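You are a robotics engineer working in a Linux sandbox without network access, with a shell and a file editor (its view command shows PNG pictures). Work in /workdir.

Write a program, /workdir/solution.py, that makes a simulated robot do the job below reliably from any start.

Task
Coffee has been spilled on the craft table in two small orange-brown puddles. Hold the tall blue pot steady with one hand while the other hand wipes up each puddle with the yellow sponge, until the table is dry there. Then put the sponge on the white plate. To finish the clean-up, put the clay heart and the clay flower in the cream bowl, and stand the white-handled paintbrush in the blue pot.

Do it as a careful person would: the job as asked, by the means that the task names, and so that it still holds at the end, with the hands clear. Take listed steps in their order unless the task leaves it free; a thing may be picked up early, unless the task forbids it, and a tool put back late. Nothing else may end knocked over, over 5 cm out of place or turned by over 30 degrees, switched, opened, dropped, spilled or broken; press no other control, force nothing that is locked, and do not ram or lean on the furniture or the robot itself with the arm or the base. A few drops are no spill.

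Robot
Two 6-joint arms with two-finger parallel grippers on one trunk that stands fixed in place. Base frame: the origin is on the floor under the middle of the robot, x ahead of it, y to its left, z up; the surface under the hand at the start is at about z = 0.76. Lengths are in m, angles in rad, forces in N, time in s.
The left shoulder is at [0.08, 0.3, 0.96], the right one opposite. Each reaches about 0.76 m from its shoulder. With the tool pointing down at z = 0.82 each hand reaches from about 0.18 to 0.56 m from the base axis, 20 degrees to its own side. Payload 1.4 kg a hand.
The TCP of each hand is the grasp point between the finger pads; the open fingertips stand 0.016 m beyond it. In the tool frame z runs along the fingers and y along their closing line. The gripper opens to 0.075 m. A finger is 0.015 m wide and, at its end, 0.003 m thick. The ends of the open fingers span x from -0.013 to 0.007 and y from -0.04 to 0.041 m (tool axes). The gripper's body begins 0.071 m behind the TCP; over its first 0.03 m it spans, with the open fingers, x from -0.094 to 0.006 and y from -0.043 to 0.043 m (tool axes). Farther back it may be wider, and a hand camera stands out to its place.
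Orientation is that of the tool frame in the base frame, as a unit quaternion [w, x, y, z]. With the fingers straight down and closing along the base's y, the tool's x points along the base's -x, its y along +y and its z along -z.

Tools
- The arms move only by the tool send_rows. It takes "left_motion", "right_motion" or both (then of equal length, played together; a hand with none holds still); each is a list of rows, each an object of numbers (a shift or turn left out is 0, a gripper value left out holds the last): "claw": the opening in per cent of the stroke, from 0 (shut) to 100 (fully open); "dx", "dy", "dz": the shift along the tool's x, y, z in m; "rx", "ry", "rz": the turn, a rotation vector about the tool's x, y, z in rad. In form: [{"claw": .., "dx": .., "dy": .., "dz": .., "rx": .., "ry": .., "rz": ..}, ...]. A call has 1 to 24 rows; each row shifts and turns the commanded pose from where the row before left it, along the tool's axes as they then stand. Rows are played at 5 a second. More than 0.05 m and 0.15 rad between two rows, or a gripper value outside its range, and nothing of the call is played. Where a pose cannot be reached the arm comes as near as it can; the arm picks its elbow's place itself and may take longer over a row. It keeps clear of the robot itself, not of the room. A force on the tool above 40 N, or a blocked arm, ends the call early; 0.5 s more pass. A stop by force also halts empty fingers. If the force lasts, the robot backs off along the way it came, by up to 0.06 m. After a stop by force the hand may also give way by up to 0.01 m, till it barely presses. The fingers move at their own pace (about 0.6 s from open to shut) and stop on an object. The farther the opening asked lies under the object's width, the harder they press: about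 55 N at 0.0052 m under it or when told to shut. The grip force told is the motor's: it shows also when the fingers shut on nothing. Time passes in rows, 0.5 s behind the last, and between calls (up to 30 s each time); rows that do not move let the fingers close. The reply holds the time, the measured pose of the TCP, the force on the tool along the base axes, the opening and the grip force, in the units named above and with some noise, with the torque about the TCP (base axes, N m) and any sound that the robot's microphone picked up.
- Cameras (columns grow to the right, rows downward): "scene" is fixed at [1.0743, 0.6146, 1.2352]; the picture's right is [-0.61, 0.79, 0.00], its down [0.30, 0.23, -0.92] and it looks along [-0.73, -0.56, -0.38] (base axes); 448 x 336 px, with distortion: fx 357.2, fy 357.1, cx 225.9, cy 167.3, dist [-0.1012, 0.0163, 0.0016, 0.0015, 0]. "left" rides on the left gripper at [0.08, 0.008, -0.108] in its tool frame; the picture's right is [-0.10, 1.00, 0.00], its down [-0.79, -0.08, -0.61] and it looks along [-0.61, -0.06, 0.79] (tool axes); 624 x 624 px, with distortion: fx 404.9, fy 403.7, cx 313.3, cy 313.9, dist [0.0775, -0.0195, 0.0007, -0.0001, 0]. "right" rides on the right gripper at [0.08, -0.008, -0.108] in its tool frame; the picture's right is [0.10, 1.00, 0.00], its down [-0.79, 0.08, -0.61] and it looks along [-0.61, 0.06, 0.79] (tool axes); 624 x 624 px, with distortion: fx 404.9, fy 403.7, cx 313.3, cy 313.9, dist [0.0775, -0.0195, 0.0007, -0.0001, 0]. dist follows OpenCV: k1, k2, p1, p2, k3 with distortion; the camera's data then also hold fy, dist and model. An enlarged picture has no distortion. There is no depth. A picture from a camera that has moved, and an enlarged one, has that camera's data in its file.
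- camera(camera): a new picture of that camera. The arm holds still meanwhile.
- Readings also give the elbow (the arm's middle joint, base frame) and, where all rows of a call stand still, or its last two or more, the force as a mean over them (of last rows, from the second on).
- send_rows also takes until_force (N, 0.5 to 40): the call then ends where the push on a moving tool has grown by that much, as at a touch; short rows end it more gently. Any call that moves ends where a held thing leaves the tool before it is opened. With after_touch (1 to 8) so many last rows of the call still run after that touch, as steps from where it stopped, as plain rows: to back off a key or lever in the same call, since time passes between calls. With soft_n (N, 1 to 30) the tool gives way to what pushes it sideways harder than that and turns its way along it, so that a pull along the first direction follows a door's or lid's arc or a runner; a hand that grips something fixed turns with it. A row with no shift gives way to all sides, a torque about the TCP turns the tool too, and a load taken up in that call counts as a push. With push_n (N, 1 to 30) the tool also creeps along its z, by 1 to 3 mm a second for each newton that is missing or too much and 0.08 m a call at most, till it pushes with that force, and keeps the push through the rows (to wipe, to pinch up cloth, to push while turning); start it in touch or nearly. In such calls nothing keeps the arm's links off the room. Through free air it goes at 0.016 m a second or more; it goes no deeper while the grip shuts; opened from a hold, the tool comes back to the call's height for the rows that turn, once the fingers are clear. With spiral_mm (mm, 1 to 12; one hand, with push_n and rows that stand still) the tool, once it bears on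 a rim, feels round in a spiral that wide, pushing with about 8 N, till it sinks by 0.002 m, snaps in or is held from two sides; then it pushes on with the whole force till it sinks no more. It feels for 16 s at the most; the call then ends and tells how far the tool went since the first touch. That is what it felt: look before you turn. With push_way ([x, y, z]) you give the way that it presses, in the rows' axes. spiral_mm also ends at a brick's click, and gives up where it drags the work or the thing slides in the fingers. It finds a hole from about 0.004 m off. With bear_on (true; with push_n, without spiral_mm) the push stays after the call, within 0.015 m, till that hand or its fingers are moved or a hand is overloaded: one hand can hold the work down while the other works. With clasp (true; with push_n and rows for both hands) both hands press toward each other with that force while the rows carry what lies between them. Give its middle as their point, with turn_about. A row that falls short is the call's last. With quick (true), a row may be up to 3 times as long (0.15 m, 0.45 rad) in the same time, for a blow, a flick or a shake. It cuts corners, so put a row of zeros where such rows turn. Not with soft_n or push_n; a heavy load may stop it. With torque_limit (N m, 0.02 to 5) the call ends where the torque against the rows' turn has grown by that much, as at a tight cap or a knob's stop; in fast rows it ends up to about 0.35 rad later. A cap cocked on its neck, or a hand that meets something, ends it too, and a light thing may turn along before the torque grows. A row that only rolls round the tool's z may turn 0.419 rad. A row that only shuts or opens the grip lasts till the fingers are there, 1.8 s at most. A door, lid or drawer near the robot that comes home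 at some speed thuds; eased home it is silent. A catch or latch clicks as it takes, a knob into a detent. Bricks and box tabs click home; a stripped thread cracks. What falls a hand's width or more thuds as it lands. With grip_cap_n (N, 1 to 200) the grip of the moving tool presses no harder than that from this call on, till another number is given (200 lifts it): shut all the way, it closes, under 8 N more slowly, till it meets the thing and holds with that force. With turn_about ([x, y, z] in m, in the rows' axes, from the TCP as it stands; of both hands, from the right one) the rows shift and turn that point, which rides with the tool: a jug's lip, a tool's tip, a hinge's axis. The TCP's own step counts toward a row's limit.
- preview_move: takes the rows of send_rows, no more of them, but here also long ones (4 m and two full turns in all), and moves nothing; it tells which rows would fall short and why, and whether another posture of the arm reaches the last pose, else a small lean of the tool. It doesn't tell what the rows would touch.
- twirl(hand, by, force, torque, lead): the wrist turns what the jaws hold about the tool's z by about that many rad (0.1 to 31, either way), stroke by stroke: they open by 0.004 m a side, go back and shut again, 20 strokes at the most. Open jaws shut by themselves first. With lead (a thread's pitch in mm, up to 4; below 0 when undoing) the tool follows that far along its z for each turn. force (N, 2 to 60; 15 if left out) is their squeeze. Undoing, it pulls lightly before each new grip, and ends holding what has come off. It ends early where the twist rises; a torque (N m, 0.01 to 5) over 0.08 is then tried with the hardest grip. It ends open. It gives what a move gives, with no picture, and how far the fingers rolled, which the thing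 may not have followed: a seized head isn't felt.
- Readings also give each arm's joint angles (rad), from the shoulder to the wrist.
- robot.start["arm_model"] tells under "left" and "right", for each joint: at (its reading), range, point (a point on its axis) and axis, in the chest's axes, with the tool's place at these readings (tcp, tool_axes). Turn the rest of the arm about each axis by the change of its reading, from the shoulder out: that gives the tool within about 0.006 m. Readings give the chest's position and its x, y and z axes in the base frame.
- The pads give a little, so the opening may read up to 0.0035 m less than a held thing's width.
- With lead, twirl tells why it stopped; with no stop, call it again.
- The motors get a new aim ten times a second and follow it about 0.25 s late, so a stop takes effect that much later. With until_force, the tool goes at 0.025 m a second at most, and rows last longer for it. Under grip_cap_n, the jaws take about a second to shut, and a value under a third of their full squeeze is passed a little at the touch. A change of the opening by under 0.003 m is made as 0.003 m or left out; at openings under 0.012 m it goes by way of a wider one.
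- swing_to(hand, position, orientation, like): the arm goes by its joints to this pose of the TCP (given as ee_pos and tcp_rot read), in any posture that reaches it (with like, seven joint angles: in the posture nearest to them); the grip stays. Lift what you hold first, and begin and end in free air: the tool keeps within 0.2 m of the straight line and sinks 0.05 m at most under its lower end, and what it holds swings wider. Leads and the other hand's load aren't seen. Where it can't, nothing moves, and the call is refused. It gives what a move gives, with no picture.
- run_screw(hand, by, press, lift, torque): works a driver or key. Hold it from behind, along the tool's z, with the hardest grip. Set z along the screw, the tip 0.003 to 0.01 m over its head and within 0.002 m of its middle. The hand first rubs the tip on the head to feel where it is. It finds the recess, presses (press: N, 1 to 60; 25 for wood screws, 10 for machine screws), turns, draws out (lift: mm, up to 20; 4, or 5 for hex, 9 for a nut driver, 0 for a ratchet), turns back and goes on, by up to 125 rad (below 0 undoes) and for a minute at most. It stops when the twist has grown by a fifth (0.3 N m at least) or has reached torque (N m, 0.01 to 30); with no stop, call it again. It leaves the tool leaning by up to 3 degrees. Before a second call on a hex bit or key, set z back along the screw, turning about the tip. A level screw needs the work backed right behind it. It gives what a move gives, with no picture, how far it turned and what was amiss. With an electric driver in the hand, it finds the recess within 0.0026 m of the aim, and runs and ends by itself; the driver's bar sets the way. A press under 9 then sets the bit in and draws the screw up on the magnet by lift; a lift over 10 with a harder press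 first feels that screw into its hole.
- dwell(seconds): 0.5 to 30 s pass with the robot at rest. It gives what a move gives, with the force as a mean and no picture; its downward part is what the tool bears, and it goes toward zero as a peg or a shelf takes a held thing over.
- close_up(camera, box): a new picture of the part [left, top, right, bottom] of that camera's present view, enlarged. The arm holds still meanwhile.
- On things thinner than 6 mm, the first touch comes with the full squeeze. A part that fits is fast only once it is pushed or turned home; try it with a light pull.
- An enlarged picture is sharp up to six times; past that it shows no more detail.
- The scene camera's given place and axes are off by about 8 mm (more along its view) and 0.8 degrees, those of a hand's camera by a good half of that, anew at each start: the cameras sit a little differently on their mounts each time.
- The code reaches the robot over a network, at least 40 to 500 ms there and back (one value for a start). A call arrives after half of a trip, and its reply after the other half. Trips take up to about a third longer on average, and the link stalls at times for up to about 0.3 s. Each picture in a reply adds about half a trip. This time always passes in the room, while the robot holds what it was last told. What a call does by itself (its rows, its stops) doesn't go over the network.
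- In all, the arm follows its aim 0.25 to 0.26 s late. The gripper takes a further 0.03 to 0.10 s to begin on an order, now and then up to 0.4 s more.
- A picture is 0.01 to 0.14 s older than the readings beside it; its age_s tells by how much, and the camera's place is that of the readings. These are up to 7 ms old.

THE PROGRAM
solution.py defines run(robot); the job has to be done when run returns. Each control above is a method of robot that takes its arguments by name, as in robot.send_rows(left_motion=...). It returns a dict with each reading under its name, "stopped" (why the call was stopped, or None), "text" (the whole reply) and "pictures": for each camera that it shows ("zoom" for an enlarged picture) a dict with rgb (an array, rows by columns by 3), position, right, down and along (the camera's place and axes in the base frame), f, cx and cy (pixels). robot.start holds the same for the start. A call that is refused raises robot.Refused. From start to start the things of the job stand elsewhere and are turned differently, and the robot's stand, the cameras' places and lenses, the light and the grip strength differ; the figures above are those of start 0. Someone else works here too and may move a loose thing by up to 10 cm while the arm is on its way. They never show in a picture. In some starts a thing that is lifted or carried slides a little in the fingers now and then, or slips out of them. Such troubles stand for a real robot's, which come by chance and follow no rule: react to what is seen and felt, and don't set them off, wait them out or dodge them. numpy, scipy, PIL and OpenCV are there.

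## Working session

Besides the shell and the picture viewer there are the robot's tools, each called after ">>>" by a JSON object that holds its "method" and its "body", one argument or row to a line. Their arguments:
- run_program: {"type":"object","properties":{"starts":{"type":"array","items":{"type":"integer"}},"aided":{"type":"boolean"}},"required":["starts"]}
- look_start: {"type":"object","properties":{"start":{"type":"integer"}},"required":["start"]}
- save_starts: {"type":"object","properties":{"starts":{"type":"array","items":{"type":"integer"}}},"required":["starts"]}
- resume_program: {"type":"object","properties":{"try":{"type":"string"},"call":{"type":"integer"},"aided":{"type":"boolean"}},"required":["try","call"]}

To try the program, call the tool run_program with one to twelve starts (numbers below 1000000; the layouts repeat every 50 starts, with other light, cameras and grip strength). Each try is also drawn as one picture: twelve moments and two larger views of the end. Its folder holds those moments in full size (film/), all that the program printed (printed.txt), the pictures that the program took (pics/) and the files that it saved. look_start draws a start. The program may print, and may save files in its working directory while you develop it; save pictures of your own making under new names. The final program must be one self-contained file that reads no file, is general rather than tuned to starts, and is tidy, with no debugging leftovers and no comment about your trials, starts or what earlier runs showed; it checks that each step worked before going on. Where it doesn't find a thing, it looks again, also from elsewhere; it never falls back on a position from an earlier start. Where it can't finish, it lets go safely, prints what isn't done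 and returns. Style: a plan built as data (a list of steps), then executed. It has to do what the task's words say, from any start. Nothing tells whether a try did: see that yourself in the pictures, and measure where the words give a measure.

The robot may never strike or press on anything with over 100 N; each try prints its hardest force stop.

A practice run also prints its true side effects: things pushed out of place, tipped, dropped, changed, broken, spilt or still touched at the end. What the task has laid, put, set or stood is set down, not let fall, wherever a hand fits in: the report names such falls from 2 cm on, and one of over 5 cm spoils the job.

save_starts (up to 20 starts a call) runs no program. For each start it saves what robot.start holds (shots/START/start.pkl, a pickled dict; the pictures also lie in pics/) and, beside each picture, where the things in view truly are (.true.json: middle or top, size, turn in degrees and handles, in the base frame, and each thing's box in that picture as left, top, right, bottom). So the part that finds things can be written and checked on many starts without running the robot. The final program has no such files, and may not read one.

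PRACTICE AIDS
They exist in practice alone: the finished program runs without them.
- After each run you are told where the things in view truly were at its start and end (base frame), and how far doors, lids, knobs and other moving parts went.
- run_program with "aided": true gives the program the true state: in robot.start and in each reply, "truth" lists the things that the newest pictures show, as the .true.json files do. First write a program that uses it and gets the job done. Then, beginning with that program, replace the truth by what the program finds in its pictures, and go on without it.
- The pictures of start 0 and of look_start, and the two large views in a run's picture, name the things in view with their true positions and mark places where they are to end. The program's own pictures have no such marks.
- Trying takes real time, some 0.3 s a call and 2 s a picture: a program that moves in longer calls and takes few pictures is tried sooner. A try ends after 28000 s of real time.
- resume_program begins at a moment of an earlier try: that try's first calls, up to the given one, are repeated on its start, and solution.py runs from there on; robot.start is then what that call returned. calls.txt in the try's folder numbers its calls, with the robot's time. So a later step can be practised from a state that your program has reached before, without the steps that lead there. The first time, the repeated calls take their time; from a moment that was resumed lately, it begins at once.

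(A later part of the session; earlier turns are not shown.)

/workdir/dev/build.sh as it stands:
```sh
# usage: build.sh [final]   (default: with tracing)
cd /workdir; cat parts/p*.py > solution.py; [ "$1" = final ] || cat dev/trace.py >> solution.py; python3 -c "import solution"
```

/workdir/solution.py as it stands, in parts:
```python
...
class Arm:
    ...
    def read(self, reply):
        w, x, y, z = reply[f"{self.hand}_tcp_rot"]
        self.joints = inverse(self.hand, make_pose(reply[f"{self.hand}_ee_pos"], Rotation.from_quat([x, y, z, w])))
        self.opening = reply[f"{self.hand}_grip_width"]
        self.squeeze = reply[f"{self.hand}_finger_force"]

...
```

>>> {"method": "run_program", "body": {
  "starts": [334,339,353,354,364,371,372,378,380,382,384,388],
  "aided": true
}}

```text
start 334: the program ran to its end; ended at 491 s after 201 calls; force stops 0; side effects: none; picture: runs/043_start334/film.png
truly, at the start (base frame, m): brush pot middle [0.427, -0.148, 0.808], turned -106.0 degrees; sponge middle [0.455, 0.157, 0.776]; side plate middle [0.469, 0.408, 0.77], turned 23.0 degrees; clay heart middle [0.59, -0.225, 0.766], turned 180.0 degrees; cereal bowl middle [0.446, -0.283, 0.794], turned 89.0 degrees; clay flower middle [0.55, -0.123, 0.777], turned -7.0 degrees; flat paintbrush middle [0.337, -0.198, 0.764], turned 88.0 degrees; brush pot top [0.427, -0.148, 0.764], turned -106.0 degrees
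truly, at the end (base frame, m): brush pot middle [0.427, -0.148, 0.808], turned -105.0 degrees; sponge middle [0.471, 0.409, 0.782]; side plate middle [0.469, 0.408, 0.77], turned 23.0 degrees; cereal bowl middle [0.446, -0.284, 0.794], turned 89.0 degrees; clay flower middle [0.445, -0.291, 0.798], turned 64.0 degrees; flat paintbrush middle [0.447, -0.149, 0.845], turned -3.0 degrees; brush pot top [0.427, -0.148, 0.764], turned -105.0 degrees; right table drawer middle [0.529, -0.34, 0.653], slid to 0.0 (shut 0.0, open 0.33); red paint dish middle [0.55, -0.63, 0.773], turned 180.0 degrees; fine paintbrush middle [0.43, -0.733, 0.764], turned -89.0 degrees
truly, parts that move: left table drawer slides from 0 (shut) to 330 (open) mm: 0 at the start, 0 to 0 on the way, 0 at the end; right table drawer slides from 0 (shut) to 330 (open) mm: 0 at the start, 0 to 0 on the way, 0 at the end; raw sienna bottle flip lid turns from 0 (shut) to 150 (open) degrees: 0 at the start, 0 to 0 on the way, 0 at the end; silver bottle flip lid turns from 0 (shut) to 150 (open) degrees: -0 at the start, -0 to -0 on the way, -0 at the end; snow white bottle flip lid turns from 0 (shut) to 150 (open) degrees: -0 at the start, -0 to -0 on the way, -0 at the end; stone taupe bottle flip lid turns from 0 (shut) to 150 (open) degrees: -0 at the start, -0 to -0 on the way, -0 at the end
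All done.
cpu 56 MB 394

start 339: the program ran to its end; ended at 500 s after 204 calls; force stops 0; side effects: none; picture: runs/043_start339/film.png
truly, at the start (base frame, m): brush pot middle [0.483, -0.15, 0.808], turned -151.0 degrees; sponge middle [0.505, 0.103, 0.776]; side plate middle [0.441, 0.381, 0.77], turned -160.0 degrees; clay heart middle [0.552, -0.292, 0.766], turned -24.0 degrees; cereal bowl middle [0.56, -0.463, 0.794], turned -123.0 degrees; clay flower middle [0.619, -0.192, 0.777], turned -1.0 degrees; flat paintbrush middle [0.384, -0.259, 0.764], turned 100.0 degrees; brush pot top [0.483, -0.15, 0.764], turned -151.0 degrees
truly, at the end (base frame, m): brush pot middle [0.425, -0.089, 0.808], turned -153.0 degrees; sponge middle [0.447, 0.383, 0.782]; side plate middle [0.441, 0.381, 0.77], turned -160.0 degrees; cereal bowl middle [0.56, -0.463, 0.794], turned -123.0 degrees; clay flower middle [0.561, -0.465, 0.798], turned -59.0 degrees; flat paintbrush middle [0.417, -0.07, 0.845], turned 109.0 degrees; brush pot top [0.425, -0.089, 0.764], turned -153.0 degrees; right table drawer middle [0.579, -0.39, 0.653], slid to 0.0 (shut 0.0, open 0.33)
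truly, parts that move: left table drawer slides from 0 (shut) to 330 (open) mm: 0 at the start, 0 to 0 on the way, 0 at the end; right table drawer slides from 0 (shut) to 330 (open) mm: 0 at the start, 0 to 0 on the way, 0 at the end; raw sienna bottle flip lid turns from 0 (shut) to 150 (open) degrees: 0 at the start, 0 to 0 on the way, 0 at the end; silver bottle flip lid turns from 0 (shut) to 150 (open) degrees: -0 at the start, -0 to -0 on the way, -0 at the end; snow white bottle flip lid turns from 0 (shut) to 150 (open) degrees: -0 at the start, -0 to -0 on the way, -0 at the end
stand the paintbrush in the pot: the pot is not seen where it was
All done.
cpu 53 MB 387

start 353: the program ran to its end; ended at 499 s after 226 calls; force stops 0; side effects: none; picture: runs/043_start353/film.png
truly, at the start (base frame, m): brush pot middle [0.565, -0.129, 0.808], turned -41.0 degrees; sponge middle [0.46, 0.152, 0.776]; side plate middle [0.413, 0.34, 0.77], turned -100.0 degrees; clay heart middle [0.59, -0.225, 0.766], turned 180.0 degrees; cereal bowl middle [0.389, -0.38, 0.794], turned -6.0 degrees; clay flower middle [0.558, -0.022, 0.777], turned 88.0 degrees; flat paintbrush middle [0.41, -0.182, 0.764], turned -156.0 degrees; brush pot top [0.565, -0.129, 0.764], turned -41.0 degrees
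truly, at the end (base frame, m): brush pot middle [0.566, -0.128, 0.808], turned -43.0 degrees; sponge middle [0.417, 0.34, 0.782]; side plate middle [0.413, 0.34, 0.77], turned -100.0 degrees; clay heart middle [0.387, -0.382, 0.774], turned -179.0 degrees; cereal bowl middle [0.388, -0.382, 0.794], turned -6.0 degrees; clay flower middle [0.389, -0.386, 0.798], turned 60.0 degrees; flat paintbrush middle [0.551, -0.114, 0.845], turned 136.0 degrees; brush pot top [0.566, -0.128, 0.764], turned -43.0 degrees; right table drawer middle [0.529, -0.34, 0.653], slid to 0.0 (shut 0.0, open 0.33); red paint dish middle [0.55, -0.63, 0.773], turned 180.0 degrees; fine paintbrush middle [0.43, -0.733, 0.764], turned -89.0 degrees
truly, parts that move: left table drawer slides from 0 (shut) to 330 (open) mm: 0 at the start, 0 to 0 on the way, 0 at the end; right table drawer slides from 0 (shut) to 330 (open) mm: 0 at the start, 0 to 0 on the way, 0 at the end; silver bottle flip lid turns from 0 (shut) to 150 (open) degrees: -0 at the start, -0 to -0 on the way, -0 at the end; raw sienna bottle flip lid turns from 0 (shut) to 150 (open) degrees: 0 at the start, 0 to 0 on the way, 0 at the end
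put the clay flower in the bowl: the flower is not seen where it was
All done.
cpu 66 MB 383

start 354: the program ran to its end; ended at 538 s after 237 calls; force stops 0; side effects: none; picture: runs/043_start354/film.png
truly, at the start (base frame, m): brush pot middle [0.472, -0.16, 0.808], turned 76.0 degrees; sponge middle [0.481, 0.134, 0.776]; side plate middle [0.465, 0.313, 0.77], turned -169.0 degrees; clay heart middle [0.64, -0.225, 0.766], turned 180.0 degrees; cereal bowl middle [0.487, -0.366, 0.794], turned 86.0 degrees; clay flower middle [0.631, -0.13, 0.777], turned 180.0 degrees; flat paintbrush middle [0.563, -0.124, 0.764], turned 88.0 degrees; brush pot top [0.472, -0.16, 0.764], turned 76.0 degrees; fine paintbrush middle [0.48, -0.733, 0.764], turned -89.0 degrees
truly, at the end (base frame, m): brush pot middle [0.47, -0.156, 0.808], turned 78.0 degrees; sponge middle [0.469, 0.314, 0.782]; side plate middle [0.465, 0.313, 0.77], turned -169.0 degrees; clay heart middle [0.486, -0.364, 0.774], turned -105.0 degrees; cereal bowl middle [0.487, -0.366, 0.794], turned 86.0 degrees; clay flower middle [0.489, -0.363, 0.798], turned 134.0 degrees; flat paintbrush middle [0.466, -0.177, 0.845], turned -104.0 degrees; brush pot top [0.47, -0.156, 0.764], turned 78.0 degrees; right table drawer middle [0.579, -0.34, 0.653], slid to 0.0 (shut 0.0, open 0.33)
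truly, parts that move: left table drawer slides from 0 (shut) to 330 (open) mm: 0 at the start, 0 to 0 on the way, 0 at the end; right table drawer slides from 0 (shut) to 330 (open) mm: 0 at the start, 0 to 0 on the way, 0 at the end; golden yellow bottle flip lid turns from 0 (shut) to 150 (open) degrees: 0 at the start, 0 to 0 on the way, 0 at the end; silver bottle flip lid turns from 0 (shut) to 150 (open) degrees: -0 at the start, -0 to -0 on the way, -0 at the end; ivory bottle flip lid turns from 0 (shut) to 150 (open) degrees: -0 at the start, -0 to -0 on the way, -0 at the end; raw sienna bottle flip lid turns from 0 (shut) to 150 (open) degrees: 0 at the start, 0 to 0 on the way, 0 at the end; snow white bottle flip lid turns from 0 (shut) to 150 (open) degrees: -0 at the start, -0 to -0 on the way, -0 at the end
put the clay flower in the bowl: stopped in row 8 (right hand): the held thing left the tool; the commanded pose is now the measured one
All done.
cpu 63 MB 400

start 364: the program ran to its end; ended at 400 s after 190 calls; force stops 0; side effects: none; picture: runs/043_start364/film.png
truly, at the start (base frame, m): brush pot middle [0.401, -0.111, 0.808], turned -155.0 degrees; sponge middle [0.433, 0.151, 0.776]; side plate middle [0.538, 0.349, 0.77], turned -8.0 degrees; clay heart middle [0.569, -0.166, 0.766], turned 104.0 degrees; cereal bowl middle [0.557, -0.359, 0.794], turned 176.0 degrees; clay flower middle [0.552, -0.064, 0.777], turned 176.0 degrees; flat paintbrush middle [0.323, -0.246, 0.764], turned -85.0 degrees; brush pot top [0.401, -0.111, 0.764], turned -155.0 degrees
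truly, at the end (base frame, m): brush pot middle [0.402, -0.113, 0.808], turned -160.0 degrees; sponge middle [0.545, 0.349, 0.782]; side plate middle [0.538, 0.349, 0.77], turned -8.0 degrees; cereal bowl middle [0.557, -0.359, 0.794], turned 176.0 degrees; clay flower middle [0.56, -0.359, 0.798], turned -153.0 degrees; flat paintbrush middle [0.409, -0.093, 0.845], turned 63.0 degrees; brush pot top [0.402, -0.113, 0.764], turned -160.0 degrees; right table drawer middle [0.529, -0.34, 0.653], slid to 0.0 (shut 0.0, open 0.33); red paint dish middle [0.55, -0.63, 0.773], turned 180.0 degrees; fine paintbrush middle [0.43, -0.733, 0.764], turned -89.0 degrees
truly, parts that move: left table drawer slides from 0 (shut) to 330 (open) mm: 0 at the start, 0 to 0 on the way, 0 at the end; silver bottle flip lid turns from 0 (shut) to 150 (open) degrees: -0 at the start, -0 to -0 on the way, -0 at the end; raw sienna bottle flip lid turns from 0 (shut) to 150 (open) degrees: 0 at the start, 0 to 0 on the way, 0 at the end; ivory bottle flip lid turns from 0 (shut) to 150 (open) degrees: -0 at the start, -0 to -0 on the way, -0 at the end; right table drawer slides from 0 (shut) to 330 (open) mm: 0 at the start, 0 to 0 on the way, 0 at the end
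All done.
cpu 56 MB 398

start 371: the program ran to its end; ended at 567 s after 220 calls; force stops 0; side effects: none; picture: runs/043_start371/film.png
truly, at the start (base frame, m): brush pot middle [0.511, -0.091, 0.808], turned -43.0 degrees; sponge middle [0.487, 0.193, 0.776]; side plate middle [0.583, 0.467, 0.77], turned 14.0 degrees; clay heart middle [0.64, -0.175, 0.766], turned 180.0 degrees; cereal bowl middle [0.551, -0.403, 0.794], turned -7.0 degrees; clay flower middle [0.618, -0.034, 0.777], turned -88.0 degrees; flat paintbrush middle [0.43, -0.175, 0.764], turned 94.0 degrees; brush pot top [0.511, -0.091, 0.764], turned -43.0 degrees
truly, at the end (base frame, m): brush pot middle [0.513, -0.091, 0.808], turned -45.0 degrees; sponge middle [0.587, 0.468, 0.782]; side plate middle [0.583, 0.467, 0.77], turned 14.0 degrees; cereal bowl middle [0.551, -0.403, 0.794], turned -7.0 degrees; clay flower middle [0.549, -0.4, 0.798], turned -134.0 degrees; flat paintbrush middle [0.533, -0.094, 0.845], turned -2.0 degrees; brush pot top [0.513, -0.091, 0.764], turned -45.0 degrees; red paint dish middle [0.6, -0.58, 0.773], turned 180.0 degrees; fine paintbrush middle [0.48, -0.683, 0.764], turned -89.0 degrees; left table drawer middle [0.58, 0.43, 0.653], slid to 0.0 (shut 0.0, open 0.33); right table drawer middle [0.579, -0.29, 0.653], slid to 0.0 (shut 0.0, open 0.33)
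truly, parts that move: left table drawer slides from 0 (shut) to 330 (open) mm: 0 at the start, 0 to 0 on the way, 0 at the end; right table drawer slides from 0 (shut) to 330 (open) mm: 0 at the start, 0 to 0 on the way, 0 at the end; raw sienna bottle flip lid turns from 0 (shut) to 150 (open) degrees: 0 at the start, 0 to 0 on the way, 0 at the end; silver bottle flip lid turns from 0 (shut) to 150 (open) degrees: -0 at the start, -0 to -0 on the way, -0 at the end; snow white bottle flip lid turns from 0 (shut) to 150 (open) degrees: -0 at the start, -0 to -0 on the way, -0 at the end
All done.
cpu 66 MB 380

start 372: the program ran to its end; ended at 525 s after 233 calls; force stops 0; side effects: none; picture: runs/043_start372/film.png
truly, at the start (base frame, m): brush pot middle [0.55, -0.171, 0.808], turned 103.0 degrees; sponge middle [0.553, 0.081, 0.776]; side plate middle [0.497, 0.314, 0.77], turned 82.0 degrees; clay heart middle [0.69, -0.275, 0.766], turned 180.0 degrees; cereal bowl middle [0.621, -0.415, 0.794], turned 16.0 degrees; clay flower middle [0.678, -0.139, 0.777], turned -139.0 degrees; flat paintbrush middle [0.475, -0.289, 0.764], turned -97.0 degrees; brush pot top [0.55, -0.171, 0.764], turned 103.0 degrees
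truly, at the end (base frame, m): brush pot middle [0.537, -0.147, 0.808], turned 81.0 degrees; sponge middle [0.502, 0.316, 0.782]; side plate middle [0.497, 0.314, 0.77], turned 82.0 degrees; cereal bowl middle [0.622, -0.416, 0.794], turned 16.0 degrees; clay flower middle [0.621, -0.419, 0.798], turned -178.0 degrees; flat paintbrush middle [0.55, -0.13, 0.845], turned 58.0 degrees; brush pot top [0.537, -0.147, 0.764], turned 81.0 degrees
truly, parts that move: left table drawer slides from 0 (shut) to 330 (open) mm: 0 at the start, 0 to 0 on the way, 0 at the end; right table drawer slides from 0 (shut) to 330 (open) mm: 0 at the start, 0 to 0 on the way, 0 at the end; silver bottle flip lid turns from 0 (shut) to 150 (open) degrees: -0 at the start, -0 to -0 on the way, -0 at the end; raw sienna bottle flip lid turns from 0 (shut) to 150 (open) degrees: 0 at the start, 0 to 0 on the way, 0 at the end; snow white bottle flip lid turns from 0 (shut) to 150 (open) degrees: -0 at the start, -0 to -0 on the way, -0 at the end
hold the pot steady: the pot is not seen where it was
All done.
cpu 65 MB 398

start 378: the program ran to its end; ended at 541 s after 239 calls; force stops 0; side effects: none; picture: runs/043_start378/film.png
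truly, at the start (base frame, m): brush pot middle [0.534, -0.178, 0.808], turned 159.0 degrees; sponge middle [0.513, 0.094, 0.776]; side plate middle [0.547, 0.363, 0.77], turned 114.0 degrees; clay heart middle [0.596, -0.322, 0.766], turned -152.0 degrees; cereal bowl middle [0.571, -0.454, 0.794], turned 174.0 degrees; clay flower middle [0.631, -0.18, 0.777], turned 180.0 degrees; flat paintbrush middle [0.404, -0.286, 0.764], turned 70.0 degrees; brush pot top [0.534, -0.178, 0.764], turned 159.0 degrees
truly, at the end (base frame, m): brush pot middle [0.507, -0.177, 0.808], turned 163.0 degrees; sponge middle [0.548, 0.363, 0.782]; side plate middle [0.547, 0.363, 0.77], turned 114.0 degrees; cereal bowl middle [0.542, -0.496, 0.794], turned 173.0 degrees; clay flower middle [0.545, -0.497, 0.798], turned 134.0 degrees; flat paintbrush middle [0.518, -0.159, 0.845], turned 52.0 degrees; brush pot top [0.507, -0.177, 0.764], turned 163.0 degrees; right table drawer middle [0.579, -0.39, 0.653], slid to 0.0 (shut 0.0, open 0.33)
truly, parts that move: left table drawer slides from 0 (shut) to 330 (open) mm: 0 at the start, 0 to 0 on the way, 0 at the end; right table drawer slides from 0 (shut) to 330 (open) mm: 0 at the start, 0 to 0 on the way, 0 at the end; silver bottle flip lid turns from 0 (shut) to 150 (open) degrees: -0 at the start, -0 to -0 on the way, -0 at the end; raw sienna bottle flip lid turns from 0 (shut) to 150 (open) degrees: 0 at the start, 0 to 0 on the way, 0 at the end
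put the clay heart in the bowl: the bowl is not seen where it was
stand the paintbrush in the pot: the fingers did not get round the brush
All done.
cpu 68 MB 379

start 380: the program ran to its end; ended at 446 s after 209 calls; force stops 0; side effects: none; picture: runs/043_start380/film.png
truly, at the start (base frame, m): brush pot middle [0.536, -0.139, 0.808], turned 83.0 degrees; sponge middle [0.488, 0.092, 0.776]; side plate middle [0.565, 0.341, 0.77], turned -66.0 degrees; clay heart middle [0.625, -0.318, 0.766], turned 76.0 degrees; cereal bowl middle [0.518, -0.472, 0.794], turned 137.0 degrees; clay flower middle [0.631, -0.18, 0.777], turned 180.0 degrees; flat paintbrush middle [0.418, -0.257, 0.764], turned -1.0 degrees; brush pot top [0.536, -0.139, 0.764], turned 83.0 degrees
truly, at the end (base frame, m): brush pot middle [0.536, -0.137, 0.808], turned 83.0 degrees; sponge middle [0.57, 0.342, 0.782]; side plate middle [0.565, 0.341, 0.77], turned -66.0 degrees; clay heart middle [0.523, -0.476, 0.774], turned 45.0 degrees; cereal bowl middle [0.518, -0.472, 0.794], turned 137.0 degrees; clay flower middle [0.52, -0.472, 0.798], turned 132.0 degrees; flat paintbrush middle [0.549, -0.12, 0.845], turned 59.0 degrees; brush pot top [0.536, -0.137, 0.764], turned 83.0 degrees; right table drawer middle [0.579, -0.39, 0.653], slid to 0.0 (shut 0.0, open 0.33)
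truly, parts that move: left table drawer slides from 0 (shut) to 330 (open) mm: 0 at the start, 0 to 0 on the way, 0 at the end; right table drawer slides from 0 (shut) to 330 (open) mm: 0 at the start, 0 to 0 on the way, 0 at the end; silver bottle flip lid turns from 0 (shut) to 150 (open) degrees: -0 at the start, -0 to -0 on the way, -0 at the end; raw sienna bottle flip lid turns from 0 (shut) to 150 (open) degrees: 0 at the start, 0 to 0 on the way, 0 at the end; snow white bottle flip lid turns from 0 (shut) to 150 (open) degrees: -0 at the start, -0 to -0 on the way, -0 at the end
All done.
cpu 66 MB 400

start 382: the program ran to its end; ended at 498 s after 200 calls; force stops 0; side effects: none; picture: runs/043_start382/film.png
truly, at the start (base frame, m): brush pot middle [0.487, -0.219, 0.808], turned 13.0 degrees; sponge middle [0.448, 0.09, 0.776]; side plate middle [0.518, 0.266, 0.77], turned -112.0 degrees; clay heart middle [0.59, -0.275, 0.766], turned 180.0 degrees; cereal bowl middle [0.415, -0.413, 0.794], turned 179.0 degrees; clay flower middle [0.579, -0.101, 0.777], turned 22.0 degrees; flat paintbrush middle [0.342, -0.188, 0.764], turned 60.0 degrees; brush pot top [0.487, -0.219, 0.764], turned 13.0 degrees; fine paintbrush middle [0.43, -0.783, 0.764], turned -89.0 degrees; red paint dish middle [0.55, -0.68, 0.773], turned 180.0 degrees
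truly, at the end (base frame, m): brush pot middle [0.488, -0.22, 0.808], turned 13.0 degrees; sponge middle [0.526, 0.266, 0.782]; side plate middle [0.518, 0.266, 0.77], turned -112.0 degrees; clay heart middle [0.417, -0.416, 0.774], turned 91.0 degrees; cereal bowl middle [0.415, -0.413, 0.794], turned 179.0 degrees; clay flower middle [0.41, -0.412, 0.798], turned 48.0 degrees; flat paintbrush middle [0.502, -0.235, 0.845], turned -45.0 degrees; brush pot top [0.488, -0.22, 0.764], turned 13.0 degrees; right table drawer middle [0.529, -0.39, 0.653], slid to 0.0 (shut 0.0, open 0.33); tumbler middle [0.54, 0.66, 0.806], turned 180.0 degrees
truly, parts that move: left table drawer slides from 0 (shut) to 330 (open) mm: 0 at the start, 0 to 0 on the way, 0 at the end; right table drawer slides from 0 (shut) to 330 (open) mm: 0 at the start, 0 to 0 on the way, 0 at the end; silver bottle flip lid turns from 0 (shut) to 150 (open) degrees: -0 at the start, -0 to -0 on the way, -0 at the end; raw sienna bottle flip lid turns from 0 (shut) to 150 (open) degrees: 0 at the start, 0 to 0 on the way, 0 at the end
All done.
cpu 51 MB 381

start 384: the program ran to its end; ended at 418 s after 197 calls; force stops 0; side effects: none; picture: runs/043_start384/film.png
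truly, at the start (base frame, m): brush pot middle [0.427, -0.148, 0.808], turned -106.0 degrees; sponge middle [0.455, 0.157, 0.776]; side plate middle [0.469, 0.408, 0.77], turned 23.0 degrees; clay heart middle [0.59, -0.225, 0.766], turned 180.0 degrees; cereal bowl middle [0.446, -0.283, 0.794], turned 89.0 degrees; clay flower middle [0.55, -0.123, 0.777], turned -7.0 degrees; flat paintbrush middle [0.337, -0.198, 0.764], turned 88.0 degrees; brush pot top [0.427, -0.148, 0.764], turned -106.0 degrees
truly, at the end (base frame, m): brush pot middle [0.427, -0.149, 0.808], turned -106.0 degrees; sponge middle [0.469, 0.409, 0.782]; side plate middle [0.469, 0.408, 0.77], turned 23.0 degrees; clay heart middle [0.448, -0.283, 0.774], turned 178.0 degrees; cereal bowl middle [0.446, -0.284, 0.794], turned 88.0 degrees; clay flower middle [0.443, -0.289, 0.798], turned 38.0 degrees; flat paintbrush middle [0.448, -0.153, 0.845], turned 4.0 degrees; brush pot top [0.427, -0.149, 0.764], turned -106.0 degrees; right table drawer middle [0.529, -0.34, 0.653], slid to 0.0 (shut 0.0, open 0.33); red paint dish middle [0.55, -0.63, 0.773], turned 180.0 degrees; fine paintbrush middle [0.43, -0.733, 0.764], turned -89.0 degrees
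truly, parts that move: left table drawer slides from 0 (shut) to 330 (open) mm: 0 at the start, 0 to 0 on the way, 0 at the end; right table drawer slides from 0 (shut) to 330 (open) mm: 0 at the start, 0 to 0 on the way, 0 at the end; silver bottle flip lid turns from 0 (shut) to 150 (open) degrees: -0 at the start, -0 to -0 on the way, -0 at the end; raw sienna bottle flip lid turns from 0 (shut) to 150 (open) degrees: 0 at the start, 0 to 0 on the way, 0 at the end; snow white bottle flip lid turns from 0 (shut) to 150 (open) degrees: -0 at the start, -0 to -0 on the way, -0 at the end
All done.
cpu 55 MB 395

start 388: the program ran to its end; ended at 473 s after 228 calls; force stops 0; side effects: none; picture: runs/043_start388/film.png
truly, at the start (base frame, m): brush pot middle [0.563, -0.092, 0.808], turned 180.0 degrees; sponge middle [0.534, 0.138, 0.776]; side plate middle [0.554, 0.414, 0.77], turned -147.0 degrees; clay heart middle [0.69, -0.225, 0.766], turned 180.0 degrees; cereal bowl middle [0.595, -0.422, 0.794], turned 102.0 degrees; clay flower middle [0.658, -0.133, 0.777], turned -13.0 degrees; flat paintbrush middle [0.603, -0.299, 0.764], turned 1.0 degrees; brush pot top [0.563, -0.092, 0.764], turned 180.0 degrees
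truly, at the end (base frame, m): brush pot middle [0.564, -0.09, 0.808], turned 178.0 degrees; sponge middle [0.556, 0.414, 0.782]; side plate middle [0.554, 0.414, 0.77], turned -147.0 degrees; cereal bowl middle [0.595, -0.422, 0.794], turned 102.0 degrees; clay flower middle [0.597, -0.421, 0.798], turned -46.0 degrees; flat paintbrush middle [0.577, -0.074, 0.845], turned 55.0 degrees; brush pot top [0.564, -0.09, 0.764], turned 178.0 degrees
truly, parts that move: left table drawer slides from 0 (shut) to 330 (open) mm: 0 at the start, 0 to 0 on the way, 0 at the end; right table drawer slides from 0 (shut) to 330 (open) mm: 0 at the start, 0 to 0 on the way, 0 at the end; raw sienna bottle flip lid turns from 0 (shut) to 150 (open) degrees: 0 at the start, 0 to 0 on the way, 0 at the end; silver bottle flip lid turns from 0 (shut) to 150 (open) degrees: -0 at the start, -0 to -0 on the way, -0 at the end; snow white bottle flip lid turns from 0 (shut) to 150 (open) degrees: -0 at the start, -0 to -0 on the way, -0 at the end
All done.
cpu 53 MB 373
```

```bash
cd /workdir && sh dev/build.sh final && wc -l solution.py && awk 'length>120' solution.py | wc -l && grep -n -i -E "truth|open\(|pickle|trace|imwrite|\.save\(" solution.py | head; python -c "import ast;ast.parse(open('solution.py').read())"; tail -120 solution.py
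```

```text
1903 solution.py
0
            arm = job.holder("sponge")
            hover, *lap = way_to(job, arm, wiping(wet, job.besides()))
            a, b, c, d = shift(z=-0.012) @ lap[::2]
            job.move(arm, hover)
            arm.way_out = [hover]
            arm.follow(a, b, c, d, a, c, b, d, c, b, a, d, a, step=0.008)
            arm.withdraw()
            wet = wet_points(job, job.puddles[0], faintest)
            if not len(wet):
                break
        else:
            raise Trouble("a puddle is still wet")
        job.puddles.pop(0)


def bring(job, name):
    place = DESTINATION[name]
    arm = watcher = take(job, name, job.free_arms(), lambda: [destination(job, name)])
    rest(job, job.other(arm))
    way, planned_at = way_to(job, arm, destination(job, name)), job.things[place].xy
    job.move(arm, way[0])
    if name == "brush":
        watcher = job.other(arm)
        with arm.reserving([*way, *backing_off(way[-1])]):
            view = watch_brush(job, arm)
    else:
        view = look(job, watcher)
    way = shift(*confirm(job, place, view).xy - planned_at) @ way
    set_down(job, arm, way, lambda: confirm(job, place, look(job, watcher)))


def put_away(job, name):
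    if not lies_in_place(job, name):
        bring(job, name)
        if not lies_in_place(job, name, just_set_down=True):
            job.lost.add(DESTINATION[name])
            raise Trouble(f"the {name} is not seen in its place")
    del job.things[name]
    job.lost.remove(name)
    job.put_away.append(name)


def clear_hands(job):
    for arm in sorted(job.free_arms(), key=lambda arm: arm is not job.moved_last):
        with suppress(Blocked):         # the other arm may have to make way first
            rest(job, arm)
    for arm in job.free_arms():
        rest(job, arm)


def let_go(job):
    release_pot(job)
    for arm in job.arms.values():
        if arm.grasp:
            name, hold = arm.grasp.name, arm.grasp.hold     # the table turns back what has swivelled too far
            arm.grasp = min(grasps(name), key=lambda grasp: norm(twist_between(grasp.hold, hold)))
            rest(job, job.other(arm))
            park(job, arm, job.parking(name, [arm], []))


def recover(job):
    """Note what has left the fingers, and come away from the table."""
    for arm in job.arms.values():
        if arm.grasp:
            arm.read(job.robot.dwell(seconds=0.5))
            if not holds(arm):
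                job.lose(arm.held)
                job.failed_grasps.append(arm.grasp)
                arm.grasp = None
    for arm in job.free_arms():
        arm.withdraw()


# ---------------------------------------------------------------------------- plan

@dataclass(frozen=True)
class Step:
    text: str
    action: callable
    arguments: tuple = ()
    needs: str = "look over the table"      # the step without which it is left out
    tries: int = 8


PLAN = [
    Step("look over the table", survey, needs="", tries=3),
    Step("find the puddles", seek_puddles, tries=3),
    Step("take the sponge", take_sponge, needs="find the puddles"),
    Step("hold the pot steady", hold_pot, needs="take the sponge"),
    Step("wipe the puddles dry", wipe_puddles, needs="hold the pot steady"),
    Step("let go of the pot", release_pot),
    Step("put the sponge on the plate", put_away, ("sponge",)),
    Step("put the clay heart in the bowl", put_away, ("heart",)),
    Step("put the clay flower in the bowl", put_away, ("flower",)),
    Step("stand the paintbrush in the pot", put_away, ("brush",)),
    Step("take the hands clear", clear_hands, needs=""),
]
AFTER_FAILURE = Step("put down what is held", let_go)


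def carry_out(job, step):
    for _ in range(step.tries):
        try:
            recover(job)
            step.action(job, *step.arguments)
            return True
        except (Trouble, Stuck, job.robot.Refused) as trouble:
            print(f"{step.text}: {trouble}")
            if isinstance(trouble, Stuck):
                break
    return False


def run(robot):
    job, undone = Job(robot), []
    for step in PLAN:
        if step.needs in undone or not carry_out(job, step):
            undone.append(step.text)
            carry_out(job, AFTER_FAILURE)
    print("Not done: " + "; ".join(undone) if undone else "All done.")
```

>>> {"method": "run_program", "body": {
  "starts": [40,41,42,43,44,45,46,47,48,49],
  "aided": false
}}

```text
start 40: the program ran to its end; ended at 417 s after 196 calls; force stops 0; side effects: none; picture: runs/044_start40/film.png
truly, at the start (base frame, m): brush pot middle [0.427, -0.15, 0.808], turned -109.0 degrees; sponge middle [0.441, 0.147, 0.776]; side plate middle [0.467, 0.425, 0.77], turned -13.0 degrees; clay heart middle [0.59, -0.225, 0.766], turned 180.0 degrees; cereal bowl middle [0.442, -0.413, 0.794], turned 97.0 degrees; clay flower middle [0.54, -0.085, 0.777], turned 147.0 degrees; flat paintbrush middle [0.331, -0.214, 0.764], turned 78.0 degrees; brush pot top [0.427, -0.15, 0.764], turned -109.0 degrees
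truly, at the end (base frame, m): brush pot middle [0.43, -0.152, 0.808], turned -115.0 degrees; sponge middle [0.472, 0.426, 0.782]; side plate middle [0.467, 0.425, 0.77], turned -13.0 degrees; clay heart middle [0.442, -0.414, 0.774], turned -165.0 degrees; cereal bowl middle [0.442, -0.414, 0.794], turned 98.0 degrees; clay flower middle [0.446, -0.413, 0.798], turned 47.0 degrees; flat paintbrush middle [0.446, -0.138, 0.845], turned 52.0 degrees; brush pot top [0.43, -0.152, 0.764], turned -115.0 degrees; right table drawer middle [0.529, -0.34, 0.653], slid to 0.0 (shut 0.0, open 0.33); red paint dish middle [0.55, -0.63, 0.773], turned 180.0 degrees; fine paintbrush middle [0.43, -0.733, 0.764], turned -89.0 degrees
truly, parts that move: left table drawer slides from 0 (shut) to 330 (open) mm: 0 at the start, 0 to 0 on the way, 0 at the end; right table drawer slides from 0 (shut) to 330 (open) mm: 0 at the start, 0 to 0 on the way, 0 at the end; silver bottle flip lid turns from 0 (shut) to 150 (open) degrees: -0 at the start, -0 to -0 on the way, -0 at the end; raw sienna bottle flip lid turns from 0 (shut) to 150 (open) degrees: 0 at the start, 0 to 0 on the way, 0 at the end; snow white bottle flip lid turns from 0 (shut) to 150 (open) degrees: -0 at the start, -0 to -0 on the way, -0 at the end
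All done.

start 41: the program ran to its end; ended at 434 s after 191 calls; force stops 0; side effects: none; picture: runs/044_start41/film.png
truly, at the start (base frame, m): brush pot middle [0.514, -0.129, 0.808], turned -74.0 degrees; sponge middle [0.508, 0.145, 0.776]; side plate middle [0.56, 0.368, 0.77], turned -47.0 degrees; clay heart middle [0.619, -0.2, 0.766], turned 171.0 degrees; cereal bowl middle [0.566, -0.373, 0.794], turned -140.0 degrees; clay flower middle [0.624, -0.101, 0.777], turned -77.0 degrees; flat paintbrush middle [0.421, -0.205, 0.764], turned 98.0 degrees; brush pot top [0.514, -0.129, 0.764], turned -74.0 degrees
truly, at the end (base frame, m): brush pot middle [0.511, -0.129, 0.808], turned -69.0 degrees; sponge middle [0.56, 0.367, 0.782]; side plate middle [0.56, 0.368, 0.77], turned -47.0 degrees; cereal bowl middle [0.565, -0.374, 0.794], turned -140.0 degrees; clay flower middle [0.569, -0.376, 0.798], turned -42.0 degrees; flat paintbrush middle [0.531, -0.135, 0.845], turned -7.0 degrees; brush pot top [0.511, -0.129, 0.764], turned -69.0 degrees; right table drawer middle [0.579, -0.34, 0.653], slid to 0.0 (shut 0.0, open 0.33); red paint dish middle [0.6, -0.63, 0.773], turned 180.0 degrees
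truly, parts that move: left table drawer slides from 0 (shut) to 330 (open) mm: 0 at the start, 0 to 0 on the way, 0 at the end; right table drawer slides from 0 (shut) to 330 (open) mm: 0 at the start, 0 to 0 on the way, 0 at the end; silver bottle flip lid turns from 0 (shut) to 150 (open) degrees: -0 at the start, -0 to -0 on the way, -0 at the end; raw sienna bottle flip lid turns from 0 (shut) to 150 (open) degrees: 0 at the start, 0 to 0 on the way, 0 at the end; snow white bottle flip lid turns from 0 (shut) to 150 (open) degrees: -0 at the start, -0 to -0 on the way, -0 at the end
All done.

start 42: the program ran to its end; ended at 483 s after 225 calls; force stops 0; side effects: none; picture: runs/044_start42/film.png
truly, at the start (base frame, m): brush pot middle [0.504, -0.118, 0.808], turned -175.0 degrees; sponge middle [0.502, 0.139, 0.776]; side plate middle [0.531, 0.347, 0.77], turned -148.0 degrees; clay heart middle [0.64, -0.225, 0.766], turned 180.0 degrees; cereal bowl middle [0.586, -0.407, 0.794], turned -63.0 degrees; clay flower middle [0.631, -0.113, 0.777], turned 35.0 degrees; flat paintbrush middle [0.387, -0.182, 0.764], turned -113.0 degrees; brush pot top [0.504, -0.118, 0.764], turned -175.0 degrees
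truly, at the end (base frame, m): brush pot middle [0.462, -0.181, 0.808], turned 174.0 degrees; sponge middle [0.534, 0.347, 0.782]; side plate middle [0.531, 0.347, 0.77], turned -148.0 degrees; cereal bowl middle [0.586, -0.407, 0.794], turned -63.0 degrees; clay flower middle [0.589, -0.409, 0.798], turned 105.0 degrees; flat paintbrush middle [0.436, -0.181, 0.853], turned 178.0 degrees; brush pot top [0.462, -0.181, 0.764], turned 174.0 degrees; right table drawer middle [0.579, -0.34, 0.653], slid to 0.0 (shut 0.0, open 0.33)
truly, parts that move: left table drawer slides from 0 (shut) to 330 (open) mm: 0 at the start, 0 to 0 on the way, 0 at the end; right table drawer slides from 0 (shut) to 330 (open) mm: 0 at the start, 0 to 0 on the way, 0 at the end; silver bottle flip lid turns from 0 (shut) to 150 (open) degrees: -0 at the start, -0 to -0 on the way, -0 at the end; raw sienna bottle flip lid turns from 0 (shut) to 150 (open) degrees: 0 at the start, 0 to 0 on the way, 0 at the end; snow white bottle flip lid turns from 0 (shut) to 150 (open) degrees: -0 at the start, -0 to -0 on the way, -0 at the end
hold the pot steady: the pot is not seen where it was
put the clay heart in the bowl: stopped in row 11 (right hand): the held thing left the tool; the commanded pose is now the measured one
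All done.

start 43: the program ran to its end; ended at 451 s after 193 calls; force stops 0; side effects: none; picture: runs/044_start43/film.png
truly, at the start (base frame, m): brush pot middle [0.443, -0.148, 0.808], turned 36.0 degrees; sponge middle [0.499, 0.075, 0.776]; side plate middle [0.548, 0.297, 0.77], turned 67.0 degrees; clay heart middle [0.641, -0.342, 0.766], turned 78.0 degrees; cereal bowl middle [0.483, -0.456, 0.794], turned 144.0 degrees; clay flower middle [0.601, -0.136, 0.777], turned 101.0 degrees; flat paintbrush middle [0.418, -0.268, 0.764], turned -33.0 degrees; brush pot top [0.443, -0.148, 0.764], turned 36.0 degrees
truly, at the end (base frame, m): brush pot middle [0.447, -0.146, 0.808], turned 32.0 degrees; sponge middle [0.554, 0.299, 0.782]; side plate middle [0.548, 0.297, 0.77], turned 67.0 degrees; clay heart middle [0.488, -0.461, 0.774], turned 44.0 degrees; cereal bowl middle [0.483, -0.456, 0.794], turned 144.0 degrees; clay flower middle [0.482, -0.455, 0.797], turned 76.0 degrees; flat paintbrush middle [0.458, -0.128, 0.845], turned 53.0 degrees; brush pot top [0.447, -0.146, 0.764], turned 32.0 degrees; right table drawer middle [0.579, -0.39, 0.653], slid to 0.0 (shut 0.0, open 0.33)
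truly, parts that move: left table drawer slides from 0 (shut) to 330 (open) mm: 0 at the start, 0 to 0 on the way, 0 at the end; right table drawer slides from 0 (shut) to 330 (open) mm: 0 at the start, 0 to 0 on the way, 0 at the end; silver bottle flip lid turns from 0 (shut) to 150 (open) degrees: -0 at the start, -0 to -0 on the way, -0 at the end; raw sienna bottle flip lid turns from 0 (shut) to 150 (open) degrees: 0 at the start, 0 to 0 on the way, 0 at the end
All done.

start 44: the program ran to its end; ended at 462 s after 212 calls; force stops 0; side effects: none; picture: runs/044_start44/film.png
truly, at the start (base frame, m): brush pot middle [0.482, -0.156, 0.808], turned -100.0 degrees; sponge middle [0.548, 0.14, 0.776]; side plate middle [0.617, 0.319, 0.77], turned 167.0 degrees; clay heart middle [0.687, -0.256, 0.766], turned 76.0 degrees; cereal bowl middle [0.658, -0.39, 0.794], turned 89.0 degrees; clay flower middle [0.68, -0.093, 0.777], turned 24.0 degrees; flat paintbrush middle [0.447, -0.304, 0.764], turned 112.0 degrees; brush pot top [0.482, -0.156, 0.764], turned -100.0 degrees
truly, at the end (base frame, m): brush pot middle [0.486, -0.151, 0.808], turned -102.0 degrees; sponge middle [0.621, 0.319, 0.782]; side plate middle [0.617, 0.319, 0.77], turned 167.0 degrees; cereal bowl middle [0.658, -0.39, 0.794], turned 88.0 degrees; clay flower middle [0.655, -0.391, 0.797], turned 37.0 degrees; flat paintbrush middle [0.502, -0.163, 0.845], turned -41.0 degrees; brush pot top [0.486, -0.151, 0.764], turned -102.0 degrees
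truly, parts that move: left table drawer slides from 0 (shut) to 330 (open) mm: 0 at the start, 0 to 0 on the way, 0 at the end; right table drawer slides from 0 (shut) to 330 (open) mm: 0 at the start, 0 to 0 on the way, 0 at the end; silver bottle flip lid turns from 0 (shut) to 150 (open) degrees: -0 at the start, -0 to -0 on the way, -0 at the end; raw sienna bottle flip lid turns from 0 (shut) to 150 (open) degrees: 0 at the start, 0 to 0 on the way, 0 at the end
All done.

start 45: the program ran to its end; ended at 470 s after 199 calls; force stops 0; side effects: none; picture: runs/044_start45/film.png
truly, at the start (base frame, m): brush pot middle [0.458, -0.136, 0.808], turned 105.0 degrees; sponge middle [0.488, 0.151, 0.776]; side plate middle [0.558, 0.377, 0.77], turned 146.0 degrees; clay heart middle [0.592, -0.159, 0.766], turned -174.0 degrees; cereal bowl middle [0.508, -0.387, 0.794], turned 174.0 degrees; clay flower middle [0.61, -0.032, 0.777], turned -64.0 degrees; flat paintbrush middle [0.535, -0.243, 0.764], turned 5.0 degrees; brush pot top [0.458, -0.136, 0.764], turned 105.0 degrees
truly, at the end (base frame, m): brush pot middle [0.459, -0.137, 0.808], turned 105.0 degrees; sponge middle [0.558, 0.377, 0.782]; side plate middle [0.558, 0.377, 0.77], turned 146.0 degrees; clay heart middle [0.515, -0.385, 0.774], turned 167.0 degrees; cereal bowl middle [0.509, -0.389, 0.794], turned 174.0 degrees; clay flower middle [0.509, -0.386, 0.798], turned -119.0 degrees; flat paintbrush middle [0.47, -0.119, 0.845], turned 52.0 degrees; brush pot top [0.459, -0.137, 0.764], turned 105.0 degrees; right table drawer middle [0.579, -0.34, 0.653], slid to 0.0 (shut 0.0, open 0.33); left table drawer middle [0.58, 0.38, 0.653], slid to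 0.0 (shut 0.0, open 0.33)
truly, parts that move: left table drawer slides from 0 (shut) to 330 (open) mm: 0 at the start, 0 to 0 on the way, 0 at the end; right table drawer slides from 0 (shut) to 330 (open) mm: 0 at the start, 0 to 0 on the way, 0 at the end; silver bottle flip lid turns from 0 (shut) to 150 (open) degrees: -0 at the start, -0 to -0 on the way, -0 at the end; raw sienna bottle flip lid turns from 0 (shut) to 150 (open) degrees: 0 at the start, 0 to 0 on the way, 0 at the end
All done.

start 46: the program ran to its end; ended at 530 s after 254 calls; force stops 0; side effects: none; picture: runs/044_start46/film.png
truly, at the start (base frame, m): brush pot middle [0.53, -0.142, 0.808], turned 53.0 degrees; sponge middle [0.498, 0.14, 0.776]; side plate middle [0.511, 0.431, 0.77], turned -64.0 degrees; clay heart middle [0.64, -0.225, 0.766], turned 180.0 degrees; cereal bowl middle [0.43, -0.349, 0.794], turned -69.0 degrees; clay flower middle [0.631, -0.13, 0.777], turned 180.0 degrees; flat paintbrush middle [0.487, -0.218, 0.764], turned 180.0 degrees; brush pot top [0.53, -0.142, 0.764], turned 53.0 degrees
truly, at the end (base frame, m): brush pot middle [0.497, -0.146, 0.808], turned 61.0 degrees; sponge middle [0.517, 0.434, 0.782]; side plate middle [0.511, 0.431, 0.77], turned -64.0 degrees; clay heart middle [0.432, -0.346, 0.774], turned 179.0 degrees; cereal bowl middle [0.43, -0.349, 0.794], turned -69.0 degrees; clay flower middle [0.434, -0.348, 0.798], turned 132.0 degrees; flat paintbrush middle [0.491, -0.167, 0.845], turned -115.0 degrees; brush pot top [0.497, -0.146, 0.764], turned 61.0 degrees; right table drawer middle [0.579, -0.34, 0.653], slid to 0.0 (shut 0.0, open 0.33)
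truly, parts that move: left table drawer slides from 0 (shut) to 330 (open) mm: 0 at the start, 0 to 0 on the way, 0 at the end; right table drawer slides from 0 (shut) to 330 (open) mm: 0 at the start, 0 to 0 on the way, 0 at the end; silver bottle flip lid turns from 0 (shut) to 150 (open) degrees: -0 at the start, -0 to -0 on the way, -0 at the end; raw sienna bottle flip lid turns from 0 (shut) to 150 (open) degrees: 0 at the start, 0 to 0 on the way, 0 at the end
stand the paintbrush in the pot: the brush is not seen where it was
All done.

start 47: the program ran to its end; ended at 562 s after 225 calls; force stops 0; side effects: none; picture: runs/044_start47/film.png
truly, at the start (base frame, m): brush pot middle [0.55, -0.1, 0.808], turned 180.0 degrees; sponge middle [0.548, 0.19, 0.776]; side plate middle [0.532, 0.444, 0.77], turned -160.0 degrees; clay heart middle [0.685, -0.207, 0.766], turned -24.0 degrees; cereal bowl middle [0.492, -0.34, 0.794], turned -115.0 degrees; clay flower middle [0.673, -0.045, 0.777], turned -51.0 degrees; flat paintbrush middle [0.473, -0.122, 0.764], turned -75.0 degrees; brush pot top [0.55, -0.1, 0.764], turned 180.0 degrees
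truly, at the end (base frame, m): brush pot middle [0.551, -0.097, 0.808], turned 178.0 degrees; sponge middle [0.535, 0.445, 0.782]; side plate middle [0.532, 0.444, 0.77], turned -160.0 degrees; cereal bowl middle [0.493, -0.34, 0.794], turned -115.0 degrees; clay flower middle [0.495, -0.34, 0.798], turned -32.0 degrees; flat paintbrush middle [0.571, -0.104, 0.845], turned -9.0 degrees; brush pot top [0.551, -0.097, 0.764], turned 178.0 degrees
truly, parts that move: left table drawer slides from 0 (shut) to 330 (open) mm: 0 at the start, 0 to 0 on the way, 0 at the end; right table drawer slides from 0 (shut) to 330 (open) mm: 0 at the start, 0 to 0 on the way, 0 at the end; silver bottle flip lid turns from 0 (shut) to 150 (open) degrees: -0 at the start, -0 to -0 on the way, -0 at the end; raw sienna bottle flip lid turns from 0 (shut) to 150 (open) degrees: 0 at the start, 0 to 0 on the way, 0 at the end; snow white bottle flip lid turns from 0 (shut) to 150 (open) degrees: -0 at the start, -0 to -0 on the way, -0 at the end
put the clay heart in the bowl: the heart is not seen where it was
All done.

start 48: the program ran to its end; ended at 536 s after 217 calls; force stops 0; side effects: none; picture: runs/044_start48/film.png
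truly, at the start (base frame, m): brush pot middle [0.541, -0.135, 0.808], turned -123.0 degrees; sponge middle [0.548, 0.14, 0.776]; side plate middle [0.518, 0.403, 0.77], turned 53.0 degrees; clay heart middle [0.69, -0.225, 0.766], turned 180.0 degrees; cereal bowl middle [0.614, -0.376, 0.794], turned 168.0 degrees; clay flower middle [0.673, -0.148, 0.777], turned -88.0 degrees; flat paintbrush middle [0.51, -0.206, 0.764], turned 178.0 degrees; brush pot top [0.541, -0.135, 0.764], turned -123.0 degrees
truly, at the end (base frame, m): brush pot middle [0.546, -0.104, 0.808], turned -118.0 degrees; sponge middle [0.524, 0.404, 0.782]; side plate middle [0.518, 0.403, 0.77], turned 53.0 degrees; clay heart middle [0.615, -0.376, 0.774], turned -121.0 degrees; cereal bowl middle [0.614, -0.376, 0.794], turned 168.0 degrees; clay flower middle [0.615, -0.371, 0.798], turned -137.0 degrees; flat paintbrush middle [0.545, -0.125, 0.845], turned -92.0 degrees; brush pot top [0.546, -0.104, 0.764], turned -118.0 degrees
truly, parts that move: left table drawer slides from 0 (shut) to 330 (open) mm: 0 at the start, 0 to 0 on the way, 0 at the end; right table drawer slides from 0 (shut) to 330 (open) mm: 0 at the start, 0 to 0 on the way, 0 at the end; silver bottle flip lid turns from 0 (shut) to 150 (open) degrees: -0 at the start, -0 to -0 on the way, -0 at the end; raw sienna bottle flip lid turns from 0 (shut) to 150 (open) degrees: 0 at the start, 0 to 0 on the way, 0 at the end; stone taupe bottle flip lid turns from 0 (shut) to 150 (open) degrees: -0 at the start, -0 to -0 on the way, -0 at the end; ivory bottle flip lid turns from 0 (shut) to 150 (open) degrees: -0 at the start, -0 to -0 on the way, -0 at the end
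All done.

start 49: the program ran to its end; ended at 465 s after 215 calls; force stops 0; side effects: none; picture: runs/044_start49/film.png
truly, at the start (base frame, m): brush pot middle [0.521, -0.09, 0.808], turned -6.0 degrees; sponge middle [0.514, 0.135, 0.776]; side plate middle [0.47, 0.439, 0.77], turned 145.0 degrees; clay heart middle [0.64, -0.225, 0.766], turned 180.0 degrees; cereal bowl middle [0.536, -0.409, 0.794], turned -70.0 degrees; clay flower middle [0.618, -0.101, 0.777], turned 97.0 degrees; flat paintbrush middle [0.396, -0.289, 0.764], turned -97.0 degrees; brush pot top [0.521, -0.09, 0.764], turned -6.0 degrees
truly, at the end (base frame, m): brush pot middle [0.485, -0.086, 0.808], turned -12.0 degrees; sponge middle [0.477, 0.443, 0.782]; side plate middle [0.47, 0.439, 0.77], turned 145.0 degrees; clay heart middle [0.535, -0.408, 0.774], turned -180.0 degrees; cereal bowl middle [0.536, -0.409, 0.794], turned -70.0 degrees; clay flower middle [0.536, -0.414, 0.798], turned 61.0 degrees; flat paintbrush middle [0.495, -0.067, 0.845], turned 65.0 degrees; brush pot top [0.485, -0.086, 0.764], turned -12.0 degrees; right table drawer middle [0.579, -0.34, 0.653], slid to 0.0 (shut 0.0, open 0.33)
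truly, parts that move: left table drawer slides from 0 (shut) to 330 (open) mm: 0 at the start, 0 to 0 on the way, 0 at the end; right table drawer slides from 0 (shut) to 330 (open) mm: 0 at the start, 0 to 0 on the way, 0 at the end; silver bottle flip lid turns from 0 (shut) to 150 (open) degrees: -0 at the start, -0 to -0 on the way, -0 at the end; raw sienna bottle flip lid turns from 0 (shut) to 150 (open) degrees: 0 at the start, 0 to 0 on the way, 0 at the end
All done.
```

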